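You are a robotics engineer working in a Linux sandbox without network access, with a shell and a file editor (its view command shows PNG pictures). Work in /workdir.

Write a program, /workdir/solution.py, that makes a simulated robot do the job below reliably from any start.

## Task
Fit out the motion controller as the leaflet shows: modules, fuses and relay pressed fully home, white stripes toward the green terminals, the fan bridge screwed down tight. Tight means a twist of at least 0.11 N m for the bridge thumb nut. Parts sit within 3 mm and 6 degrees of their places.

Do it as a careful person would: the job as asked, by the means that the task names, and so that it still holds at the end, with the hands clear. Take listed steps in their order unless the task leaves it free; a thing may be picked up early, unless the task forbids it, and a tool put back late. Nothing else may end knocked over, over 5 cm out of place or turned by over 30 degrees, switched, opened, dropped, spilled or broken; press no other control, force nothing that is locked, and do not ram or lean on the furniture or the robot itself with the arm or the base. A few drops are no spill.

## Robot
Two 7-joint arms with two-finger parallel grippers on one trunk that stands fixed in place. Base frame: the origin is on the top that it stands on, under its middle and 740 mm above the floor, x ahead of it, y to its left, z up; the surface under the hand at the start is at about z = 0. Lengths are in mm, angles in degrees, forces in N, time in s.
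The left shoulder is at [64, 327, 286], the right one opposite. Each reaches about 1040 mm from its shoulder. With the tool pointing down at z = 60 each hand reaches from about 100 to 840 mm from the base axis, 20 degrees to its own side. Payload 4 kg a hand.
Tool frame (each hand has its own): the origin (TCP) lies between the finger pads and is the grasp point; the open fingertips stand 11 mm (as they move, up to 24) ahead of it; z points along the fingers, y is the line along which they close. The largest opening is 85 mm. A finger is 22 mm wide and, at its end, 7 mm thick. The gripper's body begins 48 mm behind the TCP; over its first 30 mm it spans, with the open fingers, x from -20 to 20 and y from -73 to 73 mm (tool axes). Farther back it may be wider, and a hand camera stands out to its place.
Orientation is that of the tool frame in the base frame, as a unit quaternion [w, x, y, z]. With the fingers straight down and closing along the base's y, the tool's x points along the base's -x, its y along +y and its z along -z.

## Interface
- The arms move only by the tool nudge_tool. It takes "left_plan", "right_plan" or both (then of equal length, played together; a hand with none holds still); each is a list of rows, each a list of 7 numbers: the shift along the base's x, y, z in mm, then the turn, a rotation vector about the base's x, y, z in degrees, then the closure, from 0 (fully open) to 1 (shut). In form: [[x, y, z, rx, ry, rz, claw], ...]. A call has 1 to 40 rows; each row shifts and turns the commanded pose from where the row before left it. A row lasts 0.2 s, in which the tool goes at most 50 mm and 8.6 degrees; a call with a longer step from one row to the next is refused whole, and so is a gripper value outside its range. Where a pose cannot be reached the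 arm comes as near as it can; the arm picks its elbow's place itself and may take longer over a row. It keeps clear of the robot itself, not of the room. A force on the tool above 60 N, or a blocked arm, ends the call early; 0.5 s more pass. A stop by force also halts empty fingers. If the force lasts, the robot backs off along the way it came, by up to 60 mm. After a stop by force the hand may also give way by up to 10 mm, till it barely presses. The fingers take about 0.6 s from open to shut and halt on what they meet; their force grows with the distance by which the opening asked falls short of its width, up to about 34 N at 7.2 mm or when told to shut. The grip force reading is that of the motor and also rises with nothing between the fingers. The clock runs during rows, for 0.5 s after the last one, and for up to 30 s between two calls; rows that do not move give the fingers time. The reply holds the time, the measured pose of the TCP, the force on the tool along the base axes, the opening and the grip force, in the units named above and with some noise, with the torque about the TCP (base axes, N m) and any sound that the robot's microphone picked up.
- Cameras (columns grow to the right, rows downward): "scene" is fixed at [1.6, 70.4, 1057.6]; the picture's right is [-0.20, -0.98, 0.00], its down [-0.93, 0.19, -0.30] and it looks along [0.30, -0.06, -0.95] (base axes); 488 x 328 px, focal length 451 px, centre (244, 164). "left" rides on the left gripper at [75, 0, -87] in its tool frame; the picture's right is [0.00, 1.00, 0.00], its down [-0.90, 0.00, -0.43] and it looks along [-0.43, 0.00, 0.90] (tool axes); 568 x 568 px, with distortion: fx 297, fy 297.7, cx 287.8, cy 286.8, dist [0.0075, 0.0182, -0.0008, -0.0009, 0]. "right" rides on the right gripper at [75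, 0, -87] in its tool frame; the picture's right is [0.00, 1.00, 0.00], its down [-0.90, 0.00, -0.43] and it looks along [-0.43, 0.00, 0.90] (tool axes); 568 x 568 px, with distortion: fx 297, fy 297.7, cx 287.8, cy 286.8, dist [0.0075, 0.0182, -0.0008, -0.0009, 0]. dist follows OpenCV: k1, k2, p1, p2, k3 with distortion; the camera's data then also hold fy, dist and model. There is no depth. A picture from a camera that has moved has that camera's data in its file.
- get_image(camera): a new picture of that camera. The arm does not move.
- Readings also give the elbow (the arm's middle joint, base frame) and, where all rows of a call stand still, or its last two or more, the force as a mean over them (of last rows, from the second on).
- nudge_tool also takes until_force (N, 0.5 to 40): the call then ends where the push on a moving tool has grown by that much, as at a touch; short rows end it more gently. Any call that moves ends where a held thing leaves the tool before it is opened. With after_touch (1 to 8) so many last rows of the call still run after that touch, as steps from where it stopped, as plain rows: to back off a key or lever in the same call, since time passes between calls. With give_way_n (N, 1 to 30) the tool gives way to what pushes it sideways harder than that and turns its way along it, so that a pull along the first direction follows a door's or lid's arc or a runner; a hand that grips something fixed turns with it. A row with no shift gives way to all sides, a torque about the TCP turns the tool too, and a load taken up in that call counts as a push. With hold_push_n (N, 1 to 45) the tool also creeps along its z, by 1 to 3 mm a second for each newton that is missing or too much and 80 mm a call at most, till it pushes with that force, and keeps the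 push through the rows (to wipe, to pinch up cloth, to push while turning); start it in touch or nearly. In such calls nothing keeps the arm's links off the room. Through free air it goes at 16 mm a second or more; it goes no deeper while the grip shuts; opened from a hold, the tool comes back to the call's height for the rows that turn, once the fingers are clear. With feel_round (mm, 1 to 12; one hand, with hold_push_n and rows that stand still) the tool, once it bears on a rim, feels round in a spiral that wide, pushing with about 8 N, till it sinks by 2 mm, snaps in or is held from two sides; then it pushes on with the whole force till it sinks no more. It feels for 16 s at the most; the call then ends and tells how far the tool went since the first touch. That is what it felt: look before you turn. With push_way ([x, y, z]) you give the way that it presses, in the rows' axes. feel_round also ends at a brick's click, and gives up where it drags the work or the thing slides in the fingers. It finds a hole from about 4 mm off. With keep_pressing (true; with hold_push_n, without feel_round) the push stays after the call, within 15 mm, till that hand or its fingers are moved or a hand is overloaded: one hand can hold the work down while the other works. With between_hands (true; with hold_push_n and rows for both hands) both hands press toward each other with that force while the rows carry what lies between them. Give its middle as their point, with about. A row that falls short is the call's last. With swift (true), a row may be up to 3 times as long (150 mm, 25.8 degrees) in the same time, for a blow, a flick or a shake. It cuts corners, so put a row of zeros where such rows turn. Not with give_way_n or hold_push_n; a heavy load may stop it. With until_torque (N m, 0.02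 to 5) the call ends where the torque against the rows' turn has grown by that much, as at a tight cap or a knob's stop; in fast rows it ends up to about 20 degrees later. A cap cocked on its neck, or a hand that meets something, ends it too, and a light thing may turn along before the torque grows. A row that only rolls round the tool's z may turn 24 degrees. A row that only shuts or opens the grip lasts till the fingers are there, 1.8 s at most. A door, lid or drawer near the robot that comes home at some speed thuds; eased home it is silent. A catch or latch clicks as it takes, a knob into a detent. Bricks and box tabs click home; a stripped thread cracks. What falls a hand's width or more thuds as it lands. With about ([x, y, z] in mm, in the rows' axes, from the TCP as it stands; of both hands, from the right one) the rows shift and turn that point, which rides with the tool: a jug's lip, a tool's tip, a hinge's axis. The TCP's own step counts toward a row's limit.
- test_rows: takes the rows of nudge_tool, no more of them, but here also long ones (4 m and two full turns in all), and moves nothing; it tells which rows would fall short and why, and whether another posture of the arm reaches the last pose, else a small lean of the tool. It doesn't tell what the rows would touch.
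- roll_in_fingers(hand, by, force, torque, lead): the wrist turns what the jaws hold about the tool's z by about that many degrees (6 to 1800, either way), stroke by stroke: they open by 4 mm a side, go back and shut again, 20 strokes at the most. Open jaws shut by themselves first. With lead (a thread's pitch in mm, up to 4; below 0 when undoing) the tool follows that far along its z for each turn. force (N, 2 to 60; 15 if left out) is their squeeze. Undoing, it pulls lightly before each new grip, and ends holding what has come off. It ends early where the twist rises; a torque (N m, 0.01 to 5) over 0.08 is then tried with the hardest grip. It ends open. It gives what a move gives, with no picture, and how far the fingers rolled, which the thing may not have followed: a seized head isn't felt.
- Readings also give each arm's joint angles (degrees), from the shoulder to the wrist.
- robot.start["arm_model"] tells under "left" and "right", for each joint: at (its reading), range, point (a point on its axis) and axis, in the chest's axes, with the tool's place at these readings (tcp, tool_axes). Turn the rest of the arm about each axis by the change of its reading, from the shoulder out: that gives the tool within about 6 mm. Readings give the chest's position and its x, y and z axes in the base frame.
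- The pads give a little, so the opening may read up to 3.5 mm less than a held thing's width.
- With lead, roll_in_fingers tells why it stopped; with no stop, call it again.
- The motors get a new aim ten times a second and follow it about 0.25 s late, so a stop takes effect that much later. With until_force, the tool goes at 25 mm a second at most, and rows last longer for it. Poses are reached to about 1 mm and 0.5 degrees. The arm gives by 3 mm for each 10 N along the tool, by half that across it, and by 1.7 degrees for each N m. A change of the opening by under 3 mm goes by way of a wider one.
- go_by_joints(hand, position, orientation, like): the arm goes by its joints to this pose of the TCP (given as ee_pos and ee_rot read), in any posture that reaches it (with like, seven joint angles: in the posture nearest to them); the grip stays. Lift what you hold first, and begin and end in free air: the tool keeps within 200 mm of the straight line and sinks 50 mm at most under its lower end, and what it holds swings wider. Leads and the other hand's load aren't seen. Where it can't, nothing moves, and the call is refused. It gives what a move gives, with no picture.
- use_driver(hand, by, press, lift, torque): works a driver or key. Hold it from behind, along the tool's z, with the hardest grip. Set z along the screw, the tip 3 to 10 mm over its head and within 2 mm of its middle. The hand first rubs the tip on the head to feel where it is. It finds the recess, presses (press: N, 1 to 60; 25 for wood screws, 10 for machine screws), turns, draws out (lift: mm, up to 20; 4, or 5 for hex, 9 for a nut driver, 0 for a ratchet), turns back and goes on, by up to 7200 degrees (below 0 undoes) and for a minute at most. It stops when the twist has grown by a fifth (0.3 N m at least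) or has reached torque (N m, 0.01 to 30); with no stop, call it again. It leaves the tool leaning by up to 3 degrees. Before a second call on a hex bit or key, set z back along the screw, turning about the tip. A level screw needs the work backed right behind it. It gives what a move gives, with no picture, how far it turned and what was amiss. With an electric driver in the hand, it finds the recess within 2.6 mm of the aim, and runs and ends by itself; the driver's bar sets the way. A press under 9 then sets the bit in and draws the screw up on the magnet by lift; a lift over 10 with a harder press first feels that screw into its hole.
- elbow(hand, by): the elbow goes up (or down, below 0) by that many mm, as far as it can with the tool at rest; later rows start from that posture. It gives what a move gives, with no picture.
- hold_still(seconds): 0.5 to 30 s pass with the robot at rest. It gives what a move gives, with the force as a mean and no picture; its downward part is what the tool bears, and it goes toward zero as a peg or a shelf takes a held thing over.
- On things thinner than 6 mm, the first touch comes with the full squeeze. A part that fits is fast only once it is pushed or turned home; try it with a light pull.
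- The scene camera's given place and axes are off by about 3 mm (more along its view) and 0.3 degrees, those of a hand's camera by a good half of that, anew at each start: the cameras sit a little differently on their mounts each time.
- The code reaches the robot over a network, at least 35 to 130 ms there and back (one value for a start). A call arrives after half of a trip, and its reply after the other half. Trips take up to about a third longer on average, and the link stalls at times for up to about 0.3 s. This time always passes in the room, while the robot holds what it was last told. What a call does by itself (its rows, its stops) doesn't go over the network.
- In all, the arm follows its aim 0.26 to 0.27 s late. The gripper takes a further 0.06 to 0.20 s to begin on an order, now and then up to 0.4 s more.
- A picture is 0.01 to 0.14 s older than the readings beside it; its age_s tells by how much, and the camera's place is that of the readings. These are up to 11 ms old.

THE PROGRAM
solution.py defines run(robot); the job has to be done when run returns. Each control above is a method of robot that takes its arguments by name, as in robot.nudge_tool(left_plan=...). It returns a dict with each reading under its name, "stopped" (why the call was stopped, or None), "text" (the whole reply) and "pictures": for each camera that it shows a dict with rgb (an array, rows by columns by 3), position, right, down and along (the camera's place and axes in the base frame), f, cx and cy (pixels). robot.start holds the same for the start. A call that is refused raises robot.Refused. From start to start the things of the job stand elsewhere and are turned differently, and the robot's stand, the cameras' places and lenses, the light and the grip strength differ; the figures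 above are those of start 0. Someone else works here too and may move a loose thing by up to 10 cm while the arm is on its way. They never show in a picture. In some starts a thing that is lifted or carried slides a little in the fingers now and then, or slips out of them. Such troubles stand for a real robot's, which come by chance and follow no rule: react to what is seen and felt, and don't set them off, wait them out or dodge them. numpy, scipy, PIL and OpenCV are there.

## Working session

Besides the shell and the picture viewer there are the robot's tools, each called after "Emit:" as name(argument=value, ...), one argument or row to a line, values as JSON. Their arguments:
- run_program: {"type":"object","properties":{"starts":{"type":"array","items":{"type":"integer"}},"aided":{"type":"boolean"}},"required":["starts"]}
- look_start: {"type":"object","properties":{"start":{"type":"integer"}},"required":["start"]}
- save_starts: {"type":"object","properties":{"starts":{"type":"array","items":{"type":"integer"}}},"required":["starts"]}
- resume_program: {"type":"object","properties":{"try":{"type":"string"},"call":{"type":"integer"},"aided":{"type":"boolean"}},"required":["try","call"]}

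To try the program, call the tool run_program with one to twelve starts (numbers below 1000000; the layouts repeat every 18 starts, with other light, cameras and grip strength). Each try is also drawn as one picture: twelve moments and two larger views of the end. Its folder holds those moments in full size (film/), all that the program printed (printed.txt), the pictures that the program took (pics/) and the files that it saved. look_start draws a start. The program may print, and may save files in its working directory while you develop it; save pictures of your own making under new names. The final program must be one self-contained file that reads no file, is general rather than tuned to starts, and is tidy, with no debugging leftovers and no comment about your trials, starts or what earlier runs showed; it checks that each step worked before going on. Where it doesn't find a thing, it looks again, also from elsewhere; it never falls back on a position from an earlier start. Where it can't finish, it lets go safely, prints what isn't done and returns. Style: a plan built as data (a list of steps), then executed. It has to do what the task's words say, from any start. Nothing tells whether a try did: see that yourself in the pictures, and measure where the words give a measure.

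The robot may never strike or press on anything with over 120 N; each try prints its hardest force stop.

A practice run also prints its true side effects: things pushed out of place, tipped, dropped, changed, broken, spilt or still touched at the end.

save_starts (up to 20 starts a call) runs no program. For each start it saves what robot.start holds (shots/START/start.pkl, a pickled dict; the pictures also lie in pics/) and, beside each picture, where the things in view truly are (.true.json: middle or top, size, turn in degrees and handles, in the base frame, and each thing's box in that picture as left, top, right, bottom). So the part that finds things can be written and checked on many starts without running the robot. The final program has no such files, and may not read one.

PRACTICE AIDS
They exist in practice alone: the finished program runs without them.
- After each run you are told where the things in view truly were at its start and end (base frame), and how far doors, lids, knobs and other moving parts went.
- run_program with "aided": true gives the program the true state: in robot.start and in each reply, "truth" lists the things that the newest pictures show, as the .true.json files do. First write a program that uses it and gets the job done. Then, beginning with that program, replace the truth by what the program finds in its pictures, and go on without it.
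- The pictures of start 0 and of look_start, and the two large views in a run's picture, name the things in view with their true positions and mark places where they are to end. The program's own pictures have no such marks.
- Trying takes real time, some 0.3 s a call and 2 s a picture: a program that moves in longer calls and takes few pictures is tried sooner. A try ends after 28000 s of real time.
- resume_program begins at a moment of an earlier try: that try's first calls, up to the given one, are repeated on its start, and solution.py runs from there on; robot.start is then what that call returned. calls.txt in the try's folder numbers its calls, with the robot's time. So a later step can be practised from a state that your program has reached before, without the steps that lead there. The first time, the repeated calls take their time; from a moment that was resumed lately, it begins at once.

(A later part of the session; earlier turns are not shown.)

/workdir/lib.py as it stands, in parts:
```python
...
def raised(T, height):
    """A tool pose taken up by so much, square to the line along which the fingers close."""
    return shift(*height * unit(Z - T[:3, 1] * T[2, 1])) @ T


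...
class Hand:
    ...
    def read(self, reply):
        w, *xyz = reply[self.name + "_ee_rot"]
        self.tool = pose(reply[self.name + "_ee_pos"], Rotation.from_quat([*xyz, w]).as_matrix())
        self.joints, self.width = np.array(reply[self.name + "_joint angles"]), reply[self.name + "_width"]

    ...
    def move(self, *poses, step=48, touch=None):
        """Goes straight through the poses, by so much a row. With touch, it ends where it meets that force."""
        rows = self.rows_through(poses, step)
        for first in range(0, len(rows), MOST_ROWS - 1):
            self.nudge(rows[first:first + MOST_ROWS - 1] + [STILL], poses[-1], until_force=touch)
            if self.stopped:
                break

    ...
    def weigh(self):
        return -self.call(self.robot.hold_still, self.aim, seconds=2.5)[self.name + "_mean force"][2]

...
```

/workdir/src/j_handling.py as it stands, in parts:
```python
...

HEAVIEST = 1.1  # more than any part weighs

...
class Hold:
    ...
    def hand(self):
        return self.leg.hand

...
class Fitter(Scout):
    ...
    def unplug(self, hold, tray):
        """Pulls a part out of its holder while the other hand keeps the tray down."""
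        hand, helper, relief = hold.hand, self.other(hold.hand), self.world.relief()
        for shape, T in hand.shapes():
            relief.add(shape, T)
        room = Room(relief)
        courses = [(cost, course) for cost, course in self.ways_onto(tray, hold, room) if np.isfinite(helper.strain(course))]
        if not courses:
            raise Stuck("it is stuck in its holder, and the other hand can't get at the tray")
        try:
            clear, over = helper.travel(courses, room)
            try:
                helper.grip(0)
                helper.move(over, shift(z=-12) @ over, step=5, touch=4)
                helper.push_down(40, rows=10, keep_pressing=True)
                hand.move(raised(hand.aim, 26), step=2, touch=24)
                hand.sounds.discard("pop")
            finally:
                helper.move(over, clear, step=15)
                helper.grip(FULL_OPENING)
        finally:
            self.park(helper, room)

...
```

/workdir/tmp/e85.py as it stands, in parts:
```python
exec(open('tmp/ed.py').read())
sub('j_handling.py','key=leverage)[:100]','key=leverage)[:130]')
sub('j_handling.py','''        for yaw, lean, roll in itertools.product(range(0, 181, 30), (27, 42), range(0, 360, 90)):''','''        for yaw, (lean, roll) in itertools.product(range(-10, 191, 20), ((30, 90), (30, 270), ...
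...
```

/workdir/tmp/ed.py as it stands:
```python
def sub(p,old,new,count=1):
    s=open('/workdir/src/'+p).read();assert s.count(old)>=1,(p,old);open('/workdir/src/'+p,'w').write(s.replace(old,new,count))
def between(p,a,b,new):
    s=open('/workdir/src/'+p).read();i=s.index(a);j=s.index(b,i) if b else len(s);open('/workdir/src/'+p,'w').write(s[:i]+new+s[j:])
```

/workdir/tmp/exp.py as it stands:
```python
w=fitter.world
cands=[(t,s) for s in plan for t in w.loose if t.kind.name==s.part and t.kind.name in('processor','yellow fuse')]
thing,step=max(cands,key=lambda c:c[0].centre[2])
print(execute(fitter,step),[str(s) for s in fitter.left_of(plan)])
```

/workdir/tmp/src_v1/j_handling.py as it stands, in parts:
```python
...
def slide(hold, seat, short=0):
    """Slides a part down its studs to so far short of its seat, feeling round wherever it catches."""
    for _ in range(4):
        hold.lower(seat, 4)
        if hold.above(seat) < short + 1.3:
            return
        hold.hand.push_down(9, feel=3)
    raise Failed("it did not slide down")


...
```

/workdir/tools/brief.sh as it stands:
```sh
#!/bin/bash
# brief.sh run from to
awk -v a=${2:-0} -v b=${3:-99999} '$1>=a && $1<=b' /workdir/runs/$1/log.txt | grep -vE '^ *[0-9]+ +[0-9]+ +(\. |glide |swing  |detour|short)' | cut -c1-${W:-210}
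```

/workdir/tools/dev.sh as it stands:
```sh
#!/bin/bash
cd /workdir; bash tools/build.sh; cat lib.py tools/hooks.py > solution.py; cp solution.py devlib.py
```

```bash
cd /workdir && W=170 tools/brief.sh 024_start24 0 106 | head -60; sed -n 1,200p src/f_world.py
```

```text
  54     79 locate fan bridge q1.8 a0.82 [ 349.9 -414.7   24.2] T0 yaw-180 | err [1.9 0.3 0.2] true T0 yaw0.0 1s
  89    152 locate fan bridge q1.9 a0.90 [ 348.1 -415.1   23. ] T0 yaw-180 | err [ 0.1 -0.1 -1. ] true T0 yaw0.0 1s
  89    152 survey 35s ['red', 'purple', 'red', 'purple', 'purple'] [('controller', [255.0, -138.0]), ('module tray', [341.0, 90.0]), ('fan bridge', [348.0, -415.0]), ('f
  89    152 ===== yellow fuse (20 A socket) 197 MB real 115 cpu 35
 101    185 locate yellow fuse q2.3 a0.82 [383.3 103.2  21.3] T4 yaw87 | err [-0.7  0.2  0.3] true T0 yaw87.0 1s
 101    185 leg left last c15+2 tilts 4,0 w15-22 o27.1 grasp [-0. -0. 33.] 1s
 105    190 seen yellow fuse [ 0.1 -0.4  0.   0.  -0.   1.1] q2.4 a0.00


# ---------------------------------------------------------------- what stands where

WALL_X = 680
ROBOT_BODY = Shape(block("black", 110, 90, 0, 1100, (5, 0)), block("black", 130, 660, 0, 420, (-80, 0)),
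                   *[disc("black", 130, 0, 420, (60, y)) for y in (-330, 330)])


@dataclass(eq=False)
class Thing:
    kind: Kind
    pose: np.ndarray
    driven: bool = False  # felt or heard to go home
    fitted: bool = False  # seen to be home as well
    fetched: bool = False  # last put down only to get it into the open
    mishaps: int = 0  # since it was last put down as planned
    misses: list = field(default_factory=list)  # (hand, tool pose) at the ends of legs that came to nothing

    @property
    def centre(self):
        return carry(self.pose, self.kind.shape.centre)

    def bears(self, part):
        return not part.kind.flat and np.all(np.abs(carry(inv(self.pose), part.centre)[:2]) < self.kind.shape.high[:2])


class World:
    """The things that have been found, and the table under them."""

    def __init__(self, table=None, sought_in_vain=()):
        self.things, self.table = [], table
        self.sought_in_vain = list(sought_in_vain)  # (kind, place)

    @property
    def board(self):
        return self.things[0] if self.things else None

    @property
    def loose(self):
        return [thing for thing in self.things if not thing.kind.flat and not thing.fitted]

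    def shapes(self, but=None):
        return [(thing.kind.shape, thing.pose) for thing in self.things if thing is not but]

    def blockers(self, but):
        """What may stand between a camera and that thing."""
        return [(thing.kind.shape, thing.pose) for thing in self.things if not (thing is but or thing.kind.flat)] + self.on_board()[:1]

    def beside(self, thing):
        return [other for other in self.loose if other is not thing and other.kind.shape.radius < 50
                and np.linalg.norm(other.centre - thing.centre) < 55]

    def take_in(self, views, names):
        """Adds those of the named things that the views show and that aren't known yet."""
        known = [thing.kind.name for thing in self.things]
        wanted = [KINDS[name] for name in dict.fromkeys(names) for _ in range(names.count(name) - known.count(name))]
        for match in find(views, wanted, self.shapes(), self.chance) if wanted else []:
            thing = Thing(match.kind, match.pose)
            if thing.kind.shape.radius > 50:
                self.relocate(views, thing)
            self.add(thing)

    def add(self, thing):
        self.things.append(thing)
        self.table.explain(thing.kind.shape, thing.pose)

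    def relocate(self, views, thing):
        """Corrects a thing's pose; tells whether the views show it."""
        if thing.kind.flat:
            T = locate_flat(views, thing.kind, thing.pose, [(part.kind.shape, part.pose) for part in self.loose])
        else:
            views = [view.behind(self.blockers(thing)) for view in views]
            T = locate(views, thing.kind, thing.pose, self.shapes(thing), self.ground(), self.ground(BOARD_TOP + 1).grown(-2))
        if T is not None:
            thing.pose = T
            self.table.explain(thing.kind.shape, T)
        return T is not None

    def recall(self, old):
        """Takes over what an earlier survey's world knew of the mishaps with parts that still lie where they did."""
        for thing, before in itertools.product(self.loose, old.loose):
            if thing.kind is before.kind and np.linalg.norm(thing.centre - before.centre) < 15:
                thing.fetched, thing.mishaps, thing.misses = before.fetched, before.mishaps, before.misses

    def on_board(self):
        return [(STUDS, self.board.pose)] + [(thing.kind.shape, thing.pose) for thing in self.things if thing.fitted]

    def move_board(self, T):
        change = T @ inv(self.board.pose)
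        for thing in self.things:
            thing.pose = change @ thing.pose if thing.fitted else thing.pose
        self.board.pose = T

    def chance(self, kind):
        """How likely each place on the table is to hold a thing of that kind."""
        if self.board is None:
            return self.table.top * (GRID[..., 0] < 500)
        robot, bulky = Relief(), self.table.bulky
        robot.add(ROBOT_BODY, np.eye(4))
        chance = np.clip((750 - np.linalg.norm(GRID - self.board.centre, axis=2)) / 300, 0.05, 1) * (robot.under(GRID) == 0)
        for place in (place for other, place in self.sought_in_vain if other is kind):
            chance[np.linalg.norm((GRID - place)[..., :2], axis=2) < 30] *= 0.7
        if self.furnished:
            chance[morph(bulky, cv2.MORPH_DILATE, 24)] *= 0.5
        return chance * self.table.top * np.where(bulky, 0 if self.furnished else 0.25, 1)

    @property
    def furnished(self):
        return sum(thing.kind.flat for thing in self.things) == 3

    def ground(self, below=np.inf):
        """What parts may lie on, as far as it ends below that height."""
        relief = Relief()
        for thing in self.things:
            if thing.kind.flat or (thing.fitted and np.isinf(below)):
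                relief.add(thing.kind.shape, thing.pose, below)
        return relief

    def relief(self, but=None):
        relief = Relief()
        if self.table:
            step = int(GRID_STEP)
            heights = self.table.heights().repeat(step, 0).repeat(step, 1)
            row, col = (GRID[0, 0, :2] - Relief.CORNER).astype(int) - 1
            relief.heights[row:row + heights.shape[0], col:col + heights.shape[1]] = heights
        relief.heights[WALL_X - Relief.CORNER[0]:] = 2000
        for shape, T in [(ROBOT_BODY, np.eye(4))] + self.shapes(but) + (self.on_board() if self.board else []):
            relief.add(shape, T)
        return relief

    def free_spots(self, thing, count=6):
        """Bare places with room round them where the thing may be put down, the handiest first."""
        bare = self.table.top & ~morph(self.table.covered, cv2.MORPH_OPEN, 12) & (self.relief(thing).grown(2).under(GRID) == 0)
        room = cv2.distanceTransform(np.pad(bare, 1).astype(np.uint8), cv2.DIST_L2, 5)[1:-1, 1:-1] * GRID_STEP
        way = np.linalg.norm(GRID - thing.centre, axis=2) + np.linalg.norm(GRID - self.board.centre, axis=2)
        worth = np.minimum(room, 100) - 0.06 * way - np.interp(GRID[..., 0], (100, 240, 280, 420, 700), (250, 10, 0, 0, 70))
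        worth[room < thing.kind.shape.radius + 16] = -np.inf
        spots = []
        while len(spots) < count and np.isfinite(worth.max()):
            spots.append(GRID[np.unravel_index(worth.argmax(), worth.shape)])
            worth[np.linalg.norm(GRID - spots[-1], axis=2) < 70] = -np.inf
        return spots
```

View /workdir/runs/027_start24/film.png

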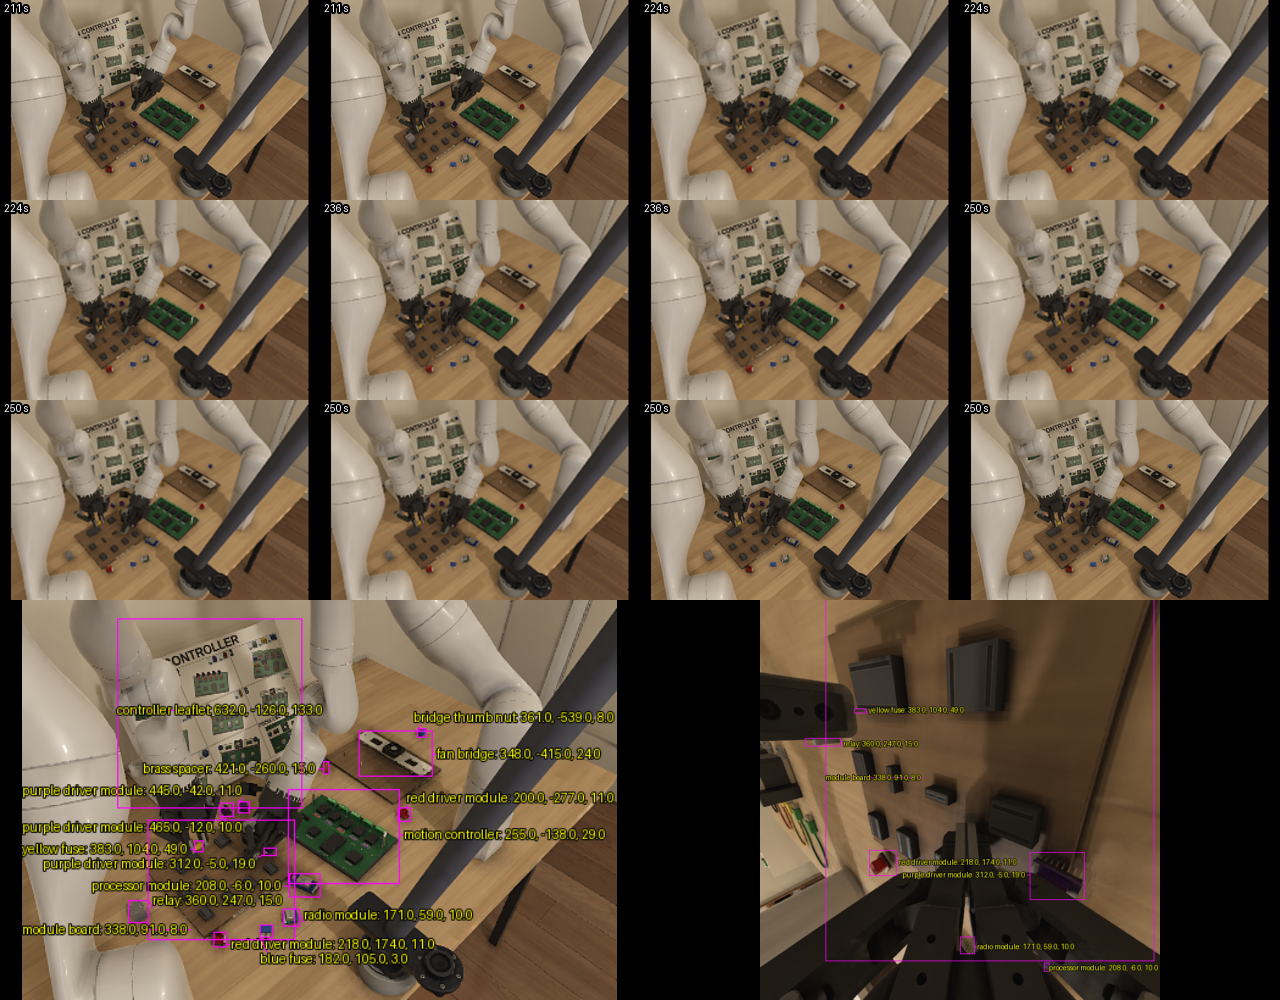

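```bash
cd /workdir && cat > solution.py <<'E'
import numpy as np
def run(robot):
    def show(tag, r):
        print(tag, r['time_s'], 'L', r['left_ee_pos'], r['left_wrist_force'], r['left_width'], 'R', r['right_ee_pos'], r['right_wrist_force'], r['stopped'], [l for l in r['text'].split('\n') if 'sound' in l or 'pop' in l])
    S=[0,0,0,0,0,0,1]
    r=robot.nudge_tool(right_plan=[S]*10,hold_push_n=42,push_way=[0,0,-1],keep_pressing=True); show('press', r)
    for k in range(12):
        r=robot.nudge_tool(left_plan=[[0,0,0.2,0,0,0,1]]*8+[S,S]); show('pull', r)
E
```

```text
(no output)
```

Emit:
resume_program(
  try="024_start24",
  call=117,
)

```text
start 24: the program ran to its end; ended at 250 s after 13 calls; force stops 0; side effects: ctl fuse6 is still touched; ctl driver4 is still touched; picture: runs/028_start24/film.png
truly, at the start (base frame, mm): motion controller middle [255.0, -138.0, 29.0], turned -174.0 degrees; brass spacer middle [421.0, -260.0, 15.0], turned 106.0 degrees; brass spacer middle [470.0, -188.0, 15.0], turned -128.0 degrees; fan bridge middle [348.0, -415.0, 24.0], turned 0.0 degrees; red driver module middle [218.0, 174.0, 11.0], turned 143.0 degrees; purple driver module middle [465.0, -12.0, 10.0], turned 173.0 degrees; red driver module middle [200.0, -277.0, 11.0], turned -93.0 degrees; purple driver module middle [445.0, -42.0, 11.0], turned -51.0 degrees; purple driver module middle [312.0, -6.0, 19.0], turned -5.0 degrees; blue fuse middle [182.0, 105.0, 3.0], turned 46.0 degrees; yellow fuse middle [384.0, 103.0, 21.0], turned 87.0 degrees; relay middle [364.0, 157.0, 23.0], turned -84.0 degrees; processor module middle [208.0, -6.0, 10.0], turned 108.0 degrees; radio module middle [171.0, 59.0, 10.0], turned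 -30.0 degrees; bridge thumb nut middle [361.0, -539.0, 8.0], turned -80.0 degrees; bridge thumb nut middle [457.0, -279.0, 8.0], turned -94.0 degrees
truly, at the end (base frame, mm): motion controller middle [255.0, -138.0, 29.0], turned -174.0 degrees; brass spacer middle [421.0, -260.0, 15.0], turned 106.0 degrees; fan bridge middle [348.0, -415.0, 24.0], turned 0.0 degrees; red driver module middle [218.0, 174.0, 11.0], turned 143.0 degrees; purple driver module middle [465.0, -12.0, 10.0], turned 173.0 degrees; red driver module middle [200.0, -277.0, 11.0], turned -93.0 degrees; purple driver module middle [445.0, -42.0, 11.0], turned -51.0 degrees; purple driver module middle [314.0, -4.0, 19.0], turned -4.0 degrees; blue fuse middle [182.0, 105.0, 3.0], turned 46.0 degrees; yellow fuse middle [384.0, 103.0, 42.0], turned 87.0 degrees; relay middle [361.0, 183.0, 20.0], turned -119.0 degrees; processor module middle [208.0, -6.0, 10.0], turned 108.0 degrees; radio module middle [171.0, 59.0, 10.0], turned -30.0 degrees; bridge thumb nut middle [361.0, -539.0, 8.0], turned -80.0 degrees; module board middle [338.0, 91.0, 8.0], turned -90.0 degrees; controller leaflet middle [632.0, -126.0, 133.0], turned -91.0 degrees
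press 218.8 L [384.6, 103.9, 44.9] [0.1, 1.4, -2.5] 19.2 R [312.3, 35.2, 29.9] [-5.2, -4.0, 43.4] None []
pull 221.4 L [384.8, 104.1, 45.2] [0.7, 0.4, -6.9] 19.2 R [312.9, 35.7, 29.9] [-4.4, -2.9, 42.3] None []
pull 224.0 L [384.7, 103.9, 46.9] [1.7, 1.8, -7.1] 19.2 R [313.4, 35.4, 30.2] [-1.9, -4.3, 47.4] None []
pull 226.6 L [385.0, 103.8, 48.4] [0.7, 0.4, -6.9] 19.2 R [313.6, 35.1, 30.5] [-1.6, -2.6, 41.0] None []
pull 229.2 L [384.8, 103.9, 49.0] [0.9, -0.6, -8.5] 19.2 R [313.6, 35.1, 30.6] [-1.1, -2.3, 41.5] None []
pull 231.8 L [384.8, 104.0, 50.3] [3.3, -0.7, -9.9] 19.2 R [313.6, 34.9, 30.8] [-1.0, -3.6, 42.0] None []
pull 234.4 L [384.3, 104.0, 51.4] [2.0, 0.2, -10.2] 19.2 R [313.5, 35.0, 30.9] [-1.3, -3.4, 42.6] None []
pull 237.0 L [384.4, 104.1, 52.9] [3.0, 0.2, -11.3] 19.2 R [313.5, 34.8, 31.3] [0.1, -4.2, 42.7] None []
pull 239.6 L [384.5, 104.1, 57.5] [0.3, 0.3, 0.1] 19.2 R [313.6, 36.2, 29.9] [-1.2, 0.3, 39.9] None []
pull 242.2 L [384.4, 103.8, 59.7] [-0.5, -0.3, -0.1] 19.2 R [313.8, 36.2, 29.9] [-1.0, -0.6, 39.6] None []
pull 244.7 L [384.6, 104.0, 61.0] [-0.9, 0.3, -0.2] 19.2 R [314.0, 36.3, 29.9] [-1.9, -0.1, 39.0] None []
pull 247.3 L [384.9, 103.8, 62.4] [0.3, -0.8, 0.1] 19.2 R [314.1, 36.4, 29.9] [-0.2, -0.1, 41.7] None []
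pull 249.9 L [384.8, 103.9, 64.6] [-0.4, 0.3, 0.2] 19.2 R [313.9, 36.5, 29.9] [-0.5, -0.2, 41.8] None []
```

```bash
cd /workdir && cat > solution.py <<'E'
import numpy as np
def run(robot):
    def show(tag, r):
        print(tag, r['time_s'], 'L', r['left_ee_pos'], r['left_wrist_force'], r['left_width'], 'R', r['right_ee_pos'], r['right_wrist_force'], r['stopped'], [l for l in r['text'].split('\n') if 'sound' in l or 'pop' in l])
    S=[0,0,0,0,0,0,1]
    r=robot.nudge_tool(right_plan=[S]*10,hold_push_n=36,push_way=[0,0,-1],keep_pressing=True); show('press', r)
    for k in range(10):
        r=robot.nudge_tool(left_plan=[[0,0,0.05,0,0,0,1]]*38+[S,S]); show('pull', r)
E
```

```text
(no output)
```

Emit:
resume_program(
  try="024_start24",
  call=117,
)

```text
start 24: the program ran to its end; ended at 305 s after 11 calls; force stops 0; side effects: ctl fuse6 is still touched; ctl driver4 is still touched; picture: runs/029_start24/film.png
truly, at the start (base frame, mm): motion controller middle [255.0, -138.0, 29.0], turned -174.0 degrees; brass spacer middle [421.0, -260.0, 15.0], turned 106.0 degrees; brass spacer middle [470.0, -188.0, 15.0], turned -128.0 degrees; fan bridge middle [348.0, -415.0, 24.0], turned 0.0 degrees; red driver module middle [218.0, 174.0, 11.0], turned 143.0 degrees; purple driver module middle [465.0, -12.0, 10.0], turned 173.0 degrees; red driver module middle [200.0, -277.0, 11.0], turned -93.0 degrees; purple driver module middle [445.0, -42.0, 11.0], turned -51.0 degrees; purple driver module middle [312.0, -6.0, 19.0], turned -5.0 degrees; blue fuse middle [182.0, 105.0, 3.0], turned 46.0 degrees; yellow fuse middle [384.0, 103.0, 21.0], turned 87.0 degrees; relay middle [364.0, 157.0, 23.0], turned -84.0 degrees;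 processor module middle [208.0, -6.0, 10.0], turned 108.0 degrees; radio module middle [171.0, 59.0, 10.0], turned -30.0 degrees; bridge thumb nut middle [361.0, -539.0, 8.0], turned -80.0 degrees; bridge thumb nut middle [457.0, -279.0, 8.0], turned -94.0 degrees
truly, at the end (base frame, mm): motion controller middle [255.0, -138.0, 29.0], turned -174.0 degrees; brass spacer middle [421.0, -260.0, 15.0], turned 106.0 degrees; fan bridge middle [348.0, -415.0, 24.0], turned 0.0 degrees; red driver module middle [218.0, 174.0, 11.0], turned 143.0 degrees; purple driver module middle [465.0, -12.0, 10.0], turned 173.0 degrees; red driver module middle [200.0, -277.0, 11.0], turned -93.0 degrees; purple driver module middle [445.0, -42.0, 11.0], turned -51.0 degrees; purple driver module middle [315.0, -4.0, 19.0], turned -4.0 degrees; blue fuse middle [182.0, 105.0, 3.0], turned 46.0 degrees; yellow fuse middle [384.0, 103.0, 60.0], turned 87.0 degrees; relay middle [357.0, 217.0, 15.0], turned 106.0 degrees; processor module middle [208.0, -6.0, 10.0], turned 108.0 degrees; radio module middle [171.0, 59.0, 10.0], turned -30.0 degrees; bridge thumb nut middle [361.0, -539.0, 8.0], turned -80.0 degrees; module board middle [339.0, 91.0, 8.0], turned -90.0 degrees; controller leaflet middle [632.0, -126.0, 133.0], turned -91.0 degrees
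press 218.8 L [384.6, 103.9, 44.9] [-0.1, 1.2, -2.3] 19.2 R [312.1, 35.1, 30.2] [-3.5, -3.0, 34.7] None []
pull 227.4 L [384.8, 104.0, 47.6] [0.8, -0.8, -4.9] 19.2 R [313.1, 35.3, 30.4] [-2.2, -2.6, 36.5] None []
pull 236.0 L [384.6, 104.2, 50.7] [2.5, -2.3, -9.5] 19.2 R [313.3, 34.9, 30.9] [-1.3, -3.3, 37.5] None []
pull 244.6 L [384.9, 104.1, 56.5] [0.5, -0.2, 0.6] 19.2 R [313.4, 36.1, 30.2] [-1.4, -0.2, 35.7] None []
pull 253.2 L [385.0, 104.2, 60.9] [-0.3, 0.5, 0.3] 19.2 R [313.8, 36.2, 30.2] [-0.9, -0.7, 34.3] None []
pull 261.8 L [384.2, 103.4, 64.5] [1.2, 0.1, 0.0] 19.2 R [314.1, 36.3, 30.3] [-0.6, -0.4, 35.3] None []
pull 270.4 L [384.2, 103.7, 68.6] [-0.7, -0.4, -0.1] 19.2 R [314.2, 36.3, 30.3] [-0.5, -0.2, 34.5] None []
pull 278.9 L [384.4, 104.0, 72.1] [0.6, -0.3, 0.6] 19.2 R [314.3, 36.3, 30.3] [-1.0, 0.2, 34.3] None []
pull 287.5 L [384.4, 103.8, 77.1] [-0.2, -0.3, -0.1] 19.2 R [314.3, 36.3, 30.3] [-0.3, 0.3, 35.0] None []
pull 296.1 L [384.8, 103.6, 79.4] [0.1, -1.1, 0.7] 19.2 R [314.3, 36.3, 30.3] [0.4, -0.7, 34.6] None []
pull 304.7 L [384.8, 103.4, 83.2] [-0.1, 0.5, 0.1] 19.2 R [314.3, 36.3, 30.3] [0.0, 0.8, 34.0] None []
```

```bash
cd /workdir && python3 - <<'E'
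exec(open('tmp/ed.py').read())
sub('j_handling.py','''                hand.move(raised(hand.aim, 26), step=2, touch=24)
''','''                for _ in range(4):
                    hand.move(raised(hand.aim, 7), step=0.2, touch=20)
                    if not HEAVIEST < hand.weigh() < 25:
                        break
''')
sub('j_handling.py','HEAVIEST = 1.1 ','HEAVIEST = 1.0 ')
sub('j_handling.py','"""Pulls a part out of its holder while','"""Eases a part out of its holder while')
E
rm -f tmp/exp.py; echo "105, None, 0" > tmp/dev.txt; tools/dev.sh
```

```text
(no output)
```

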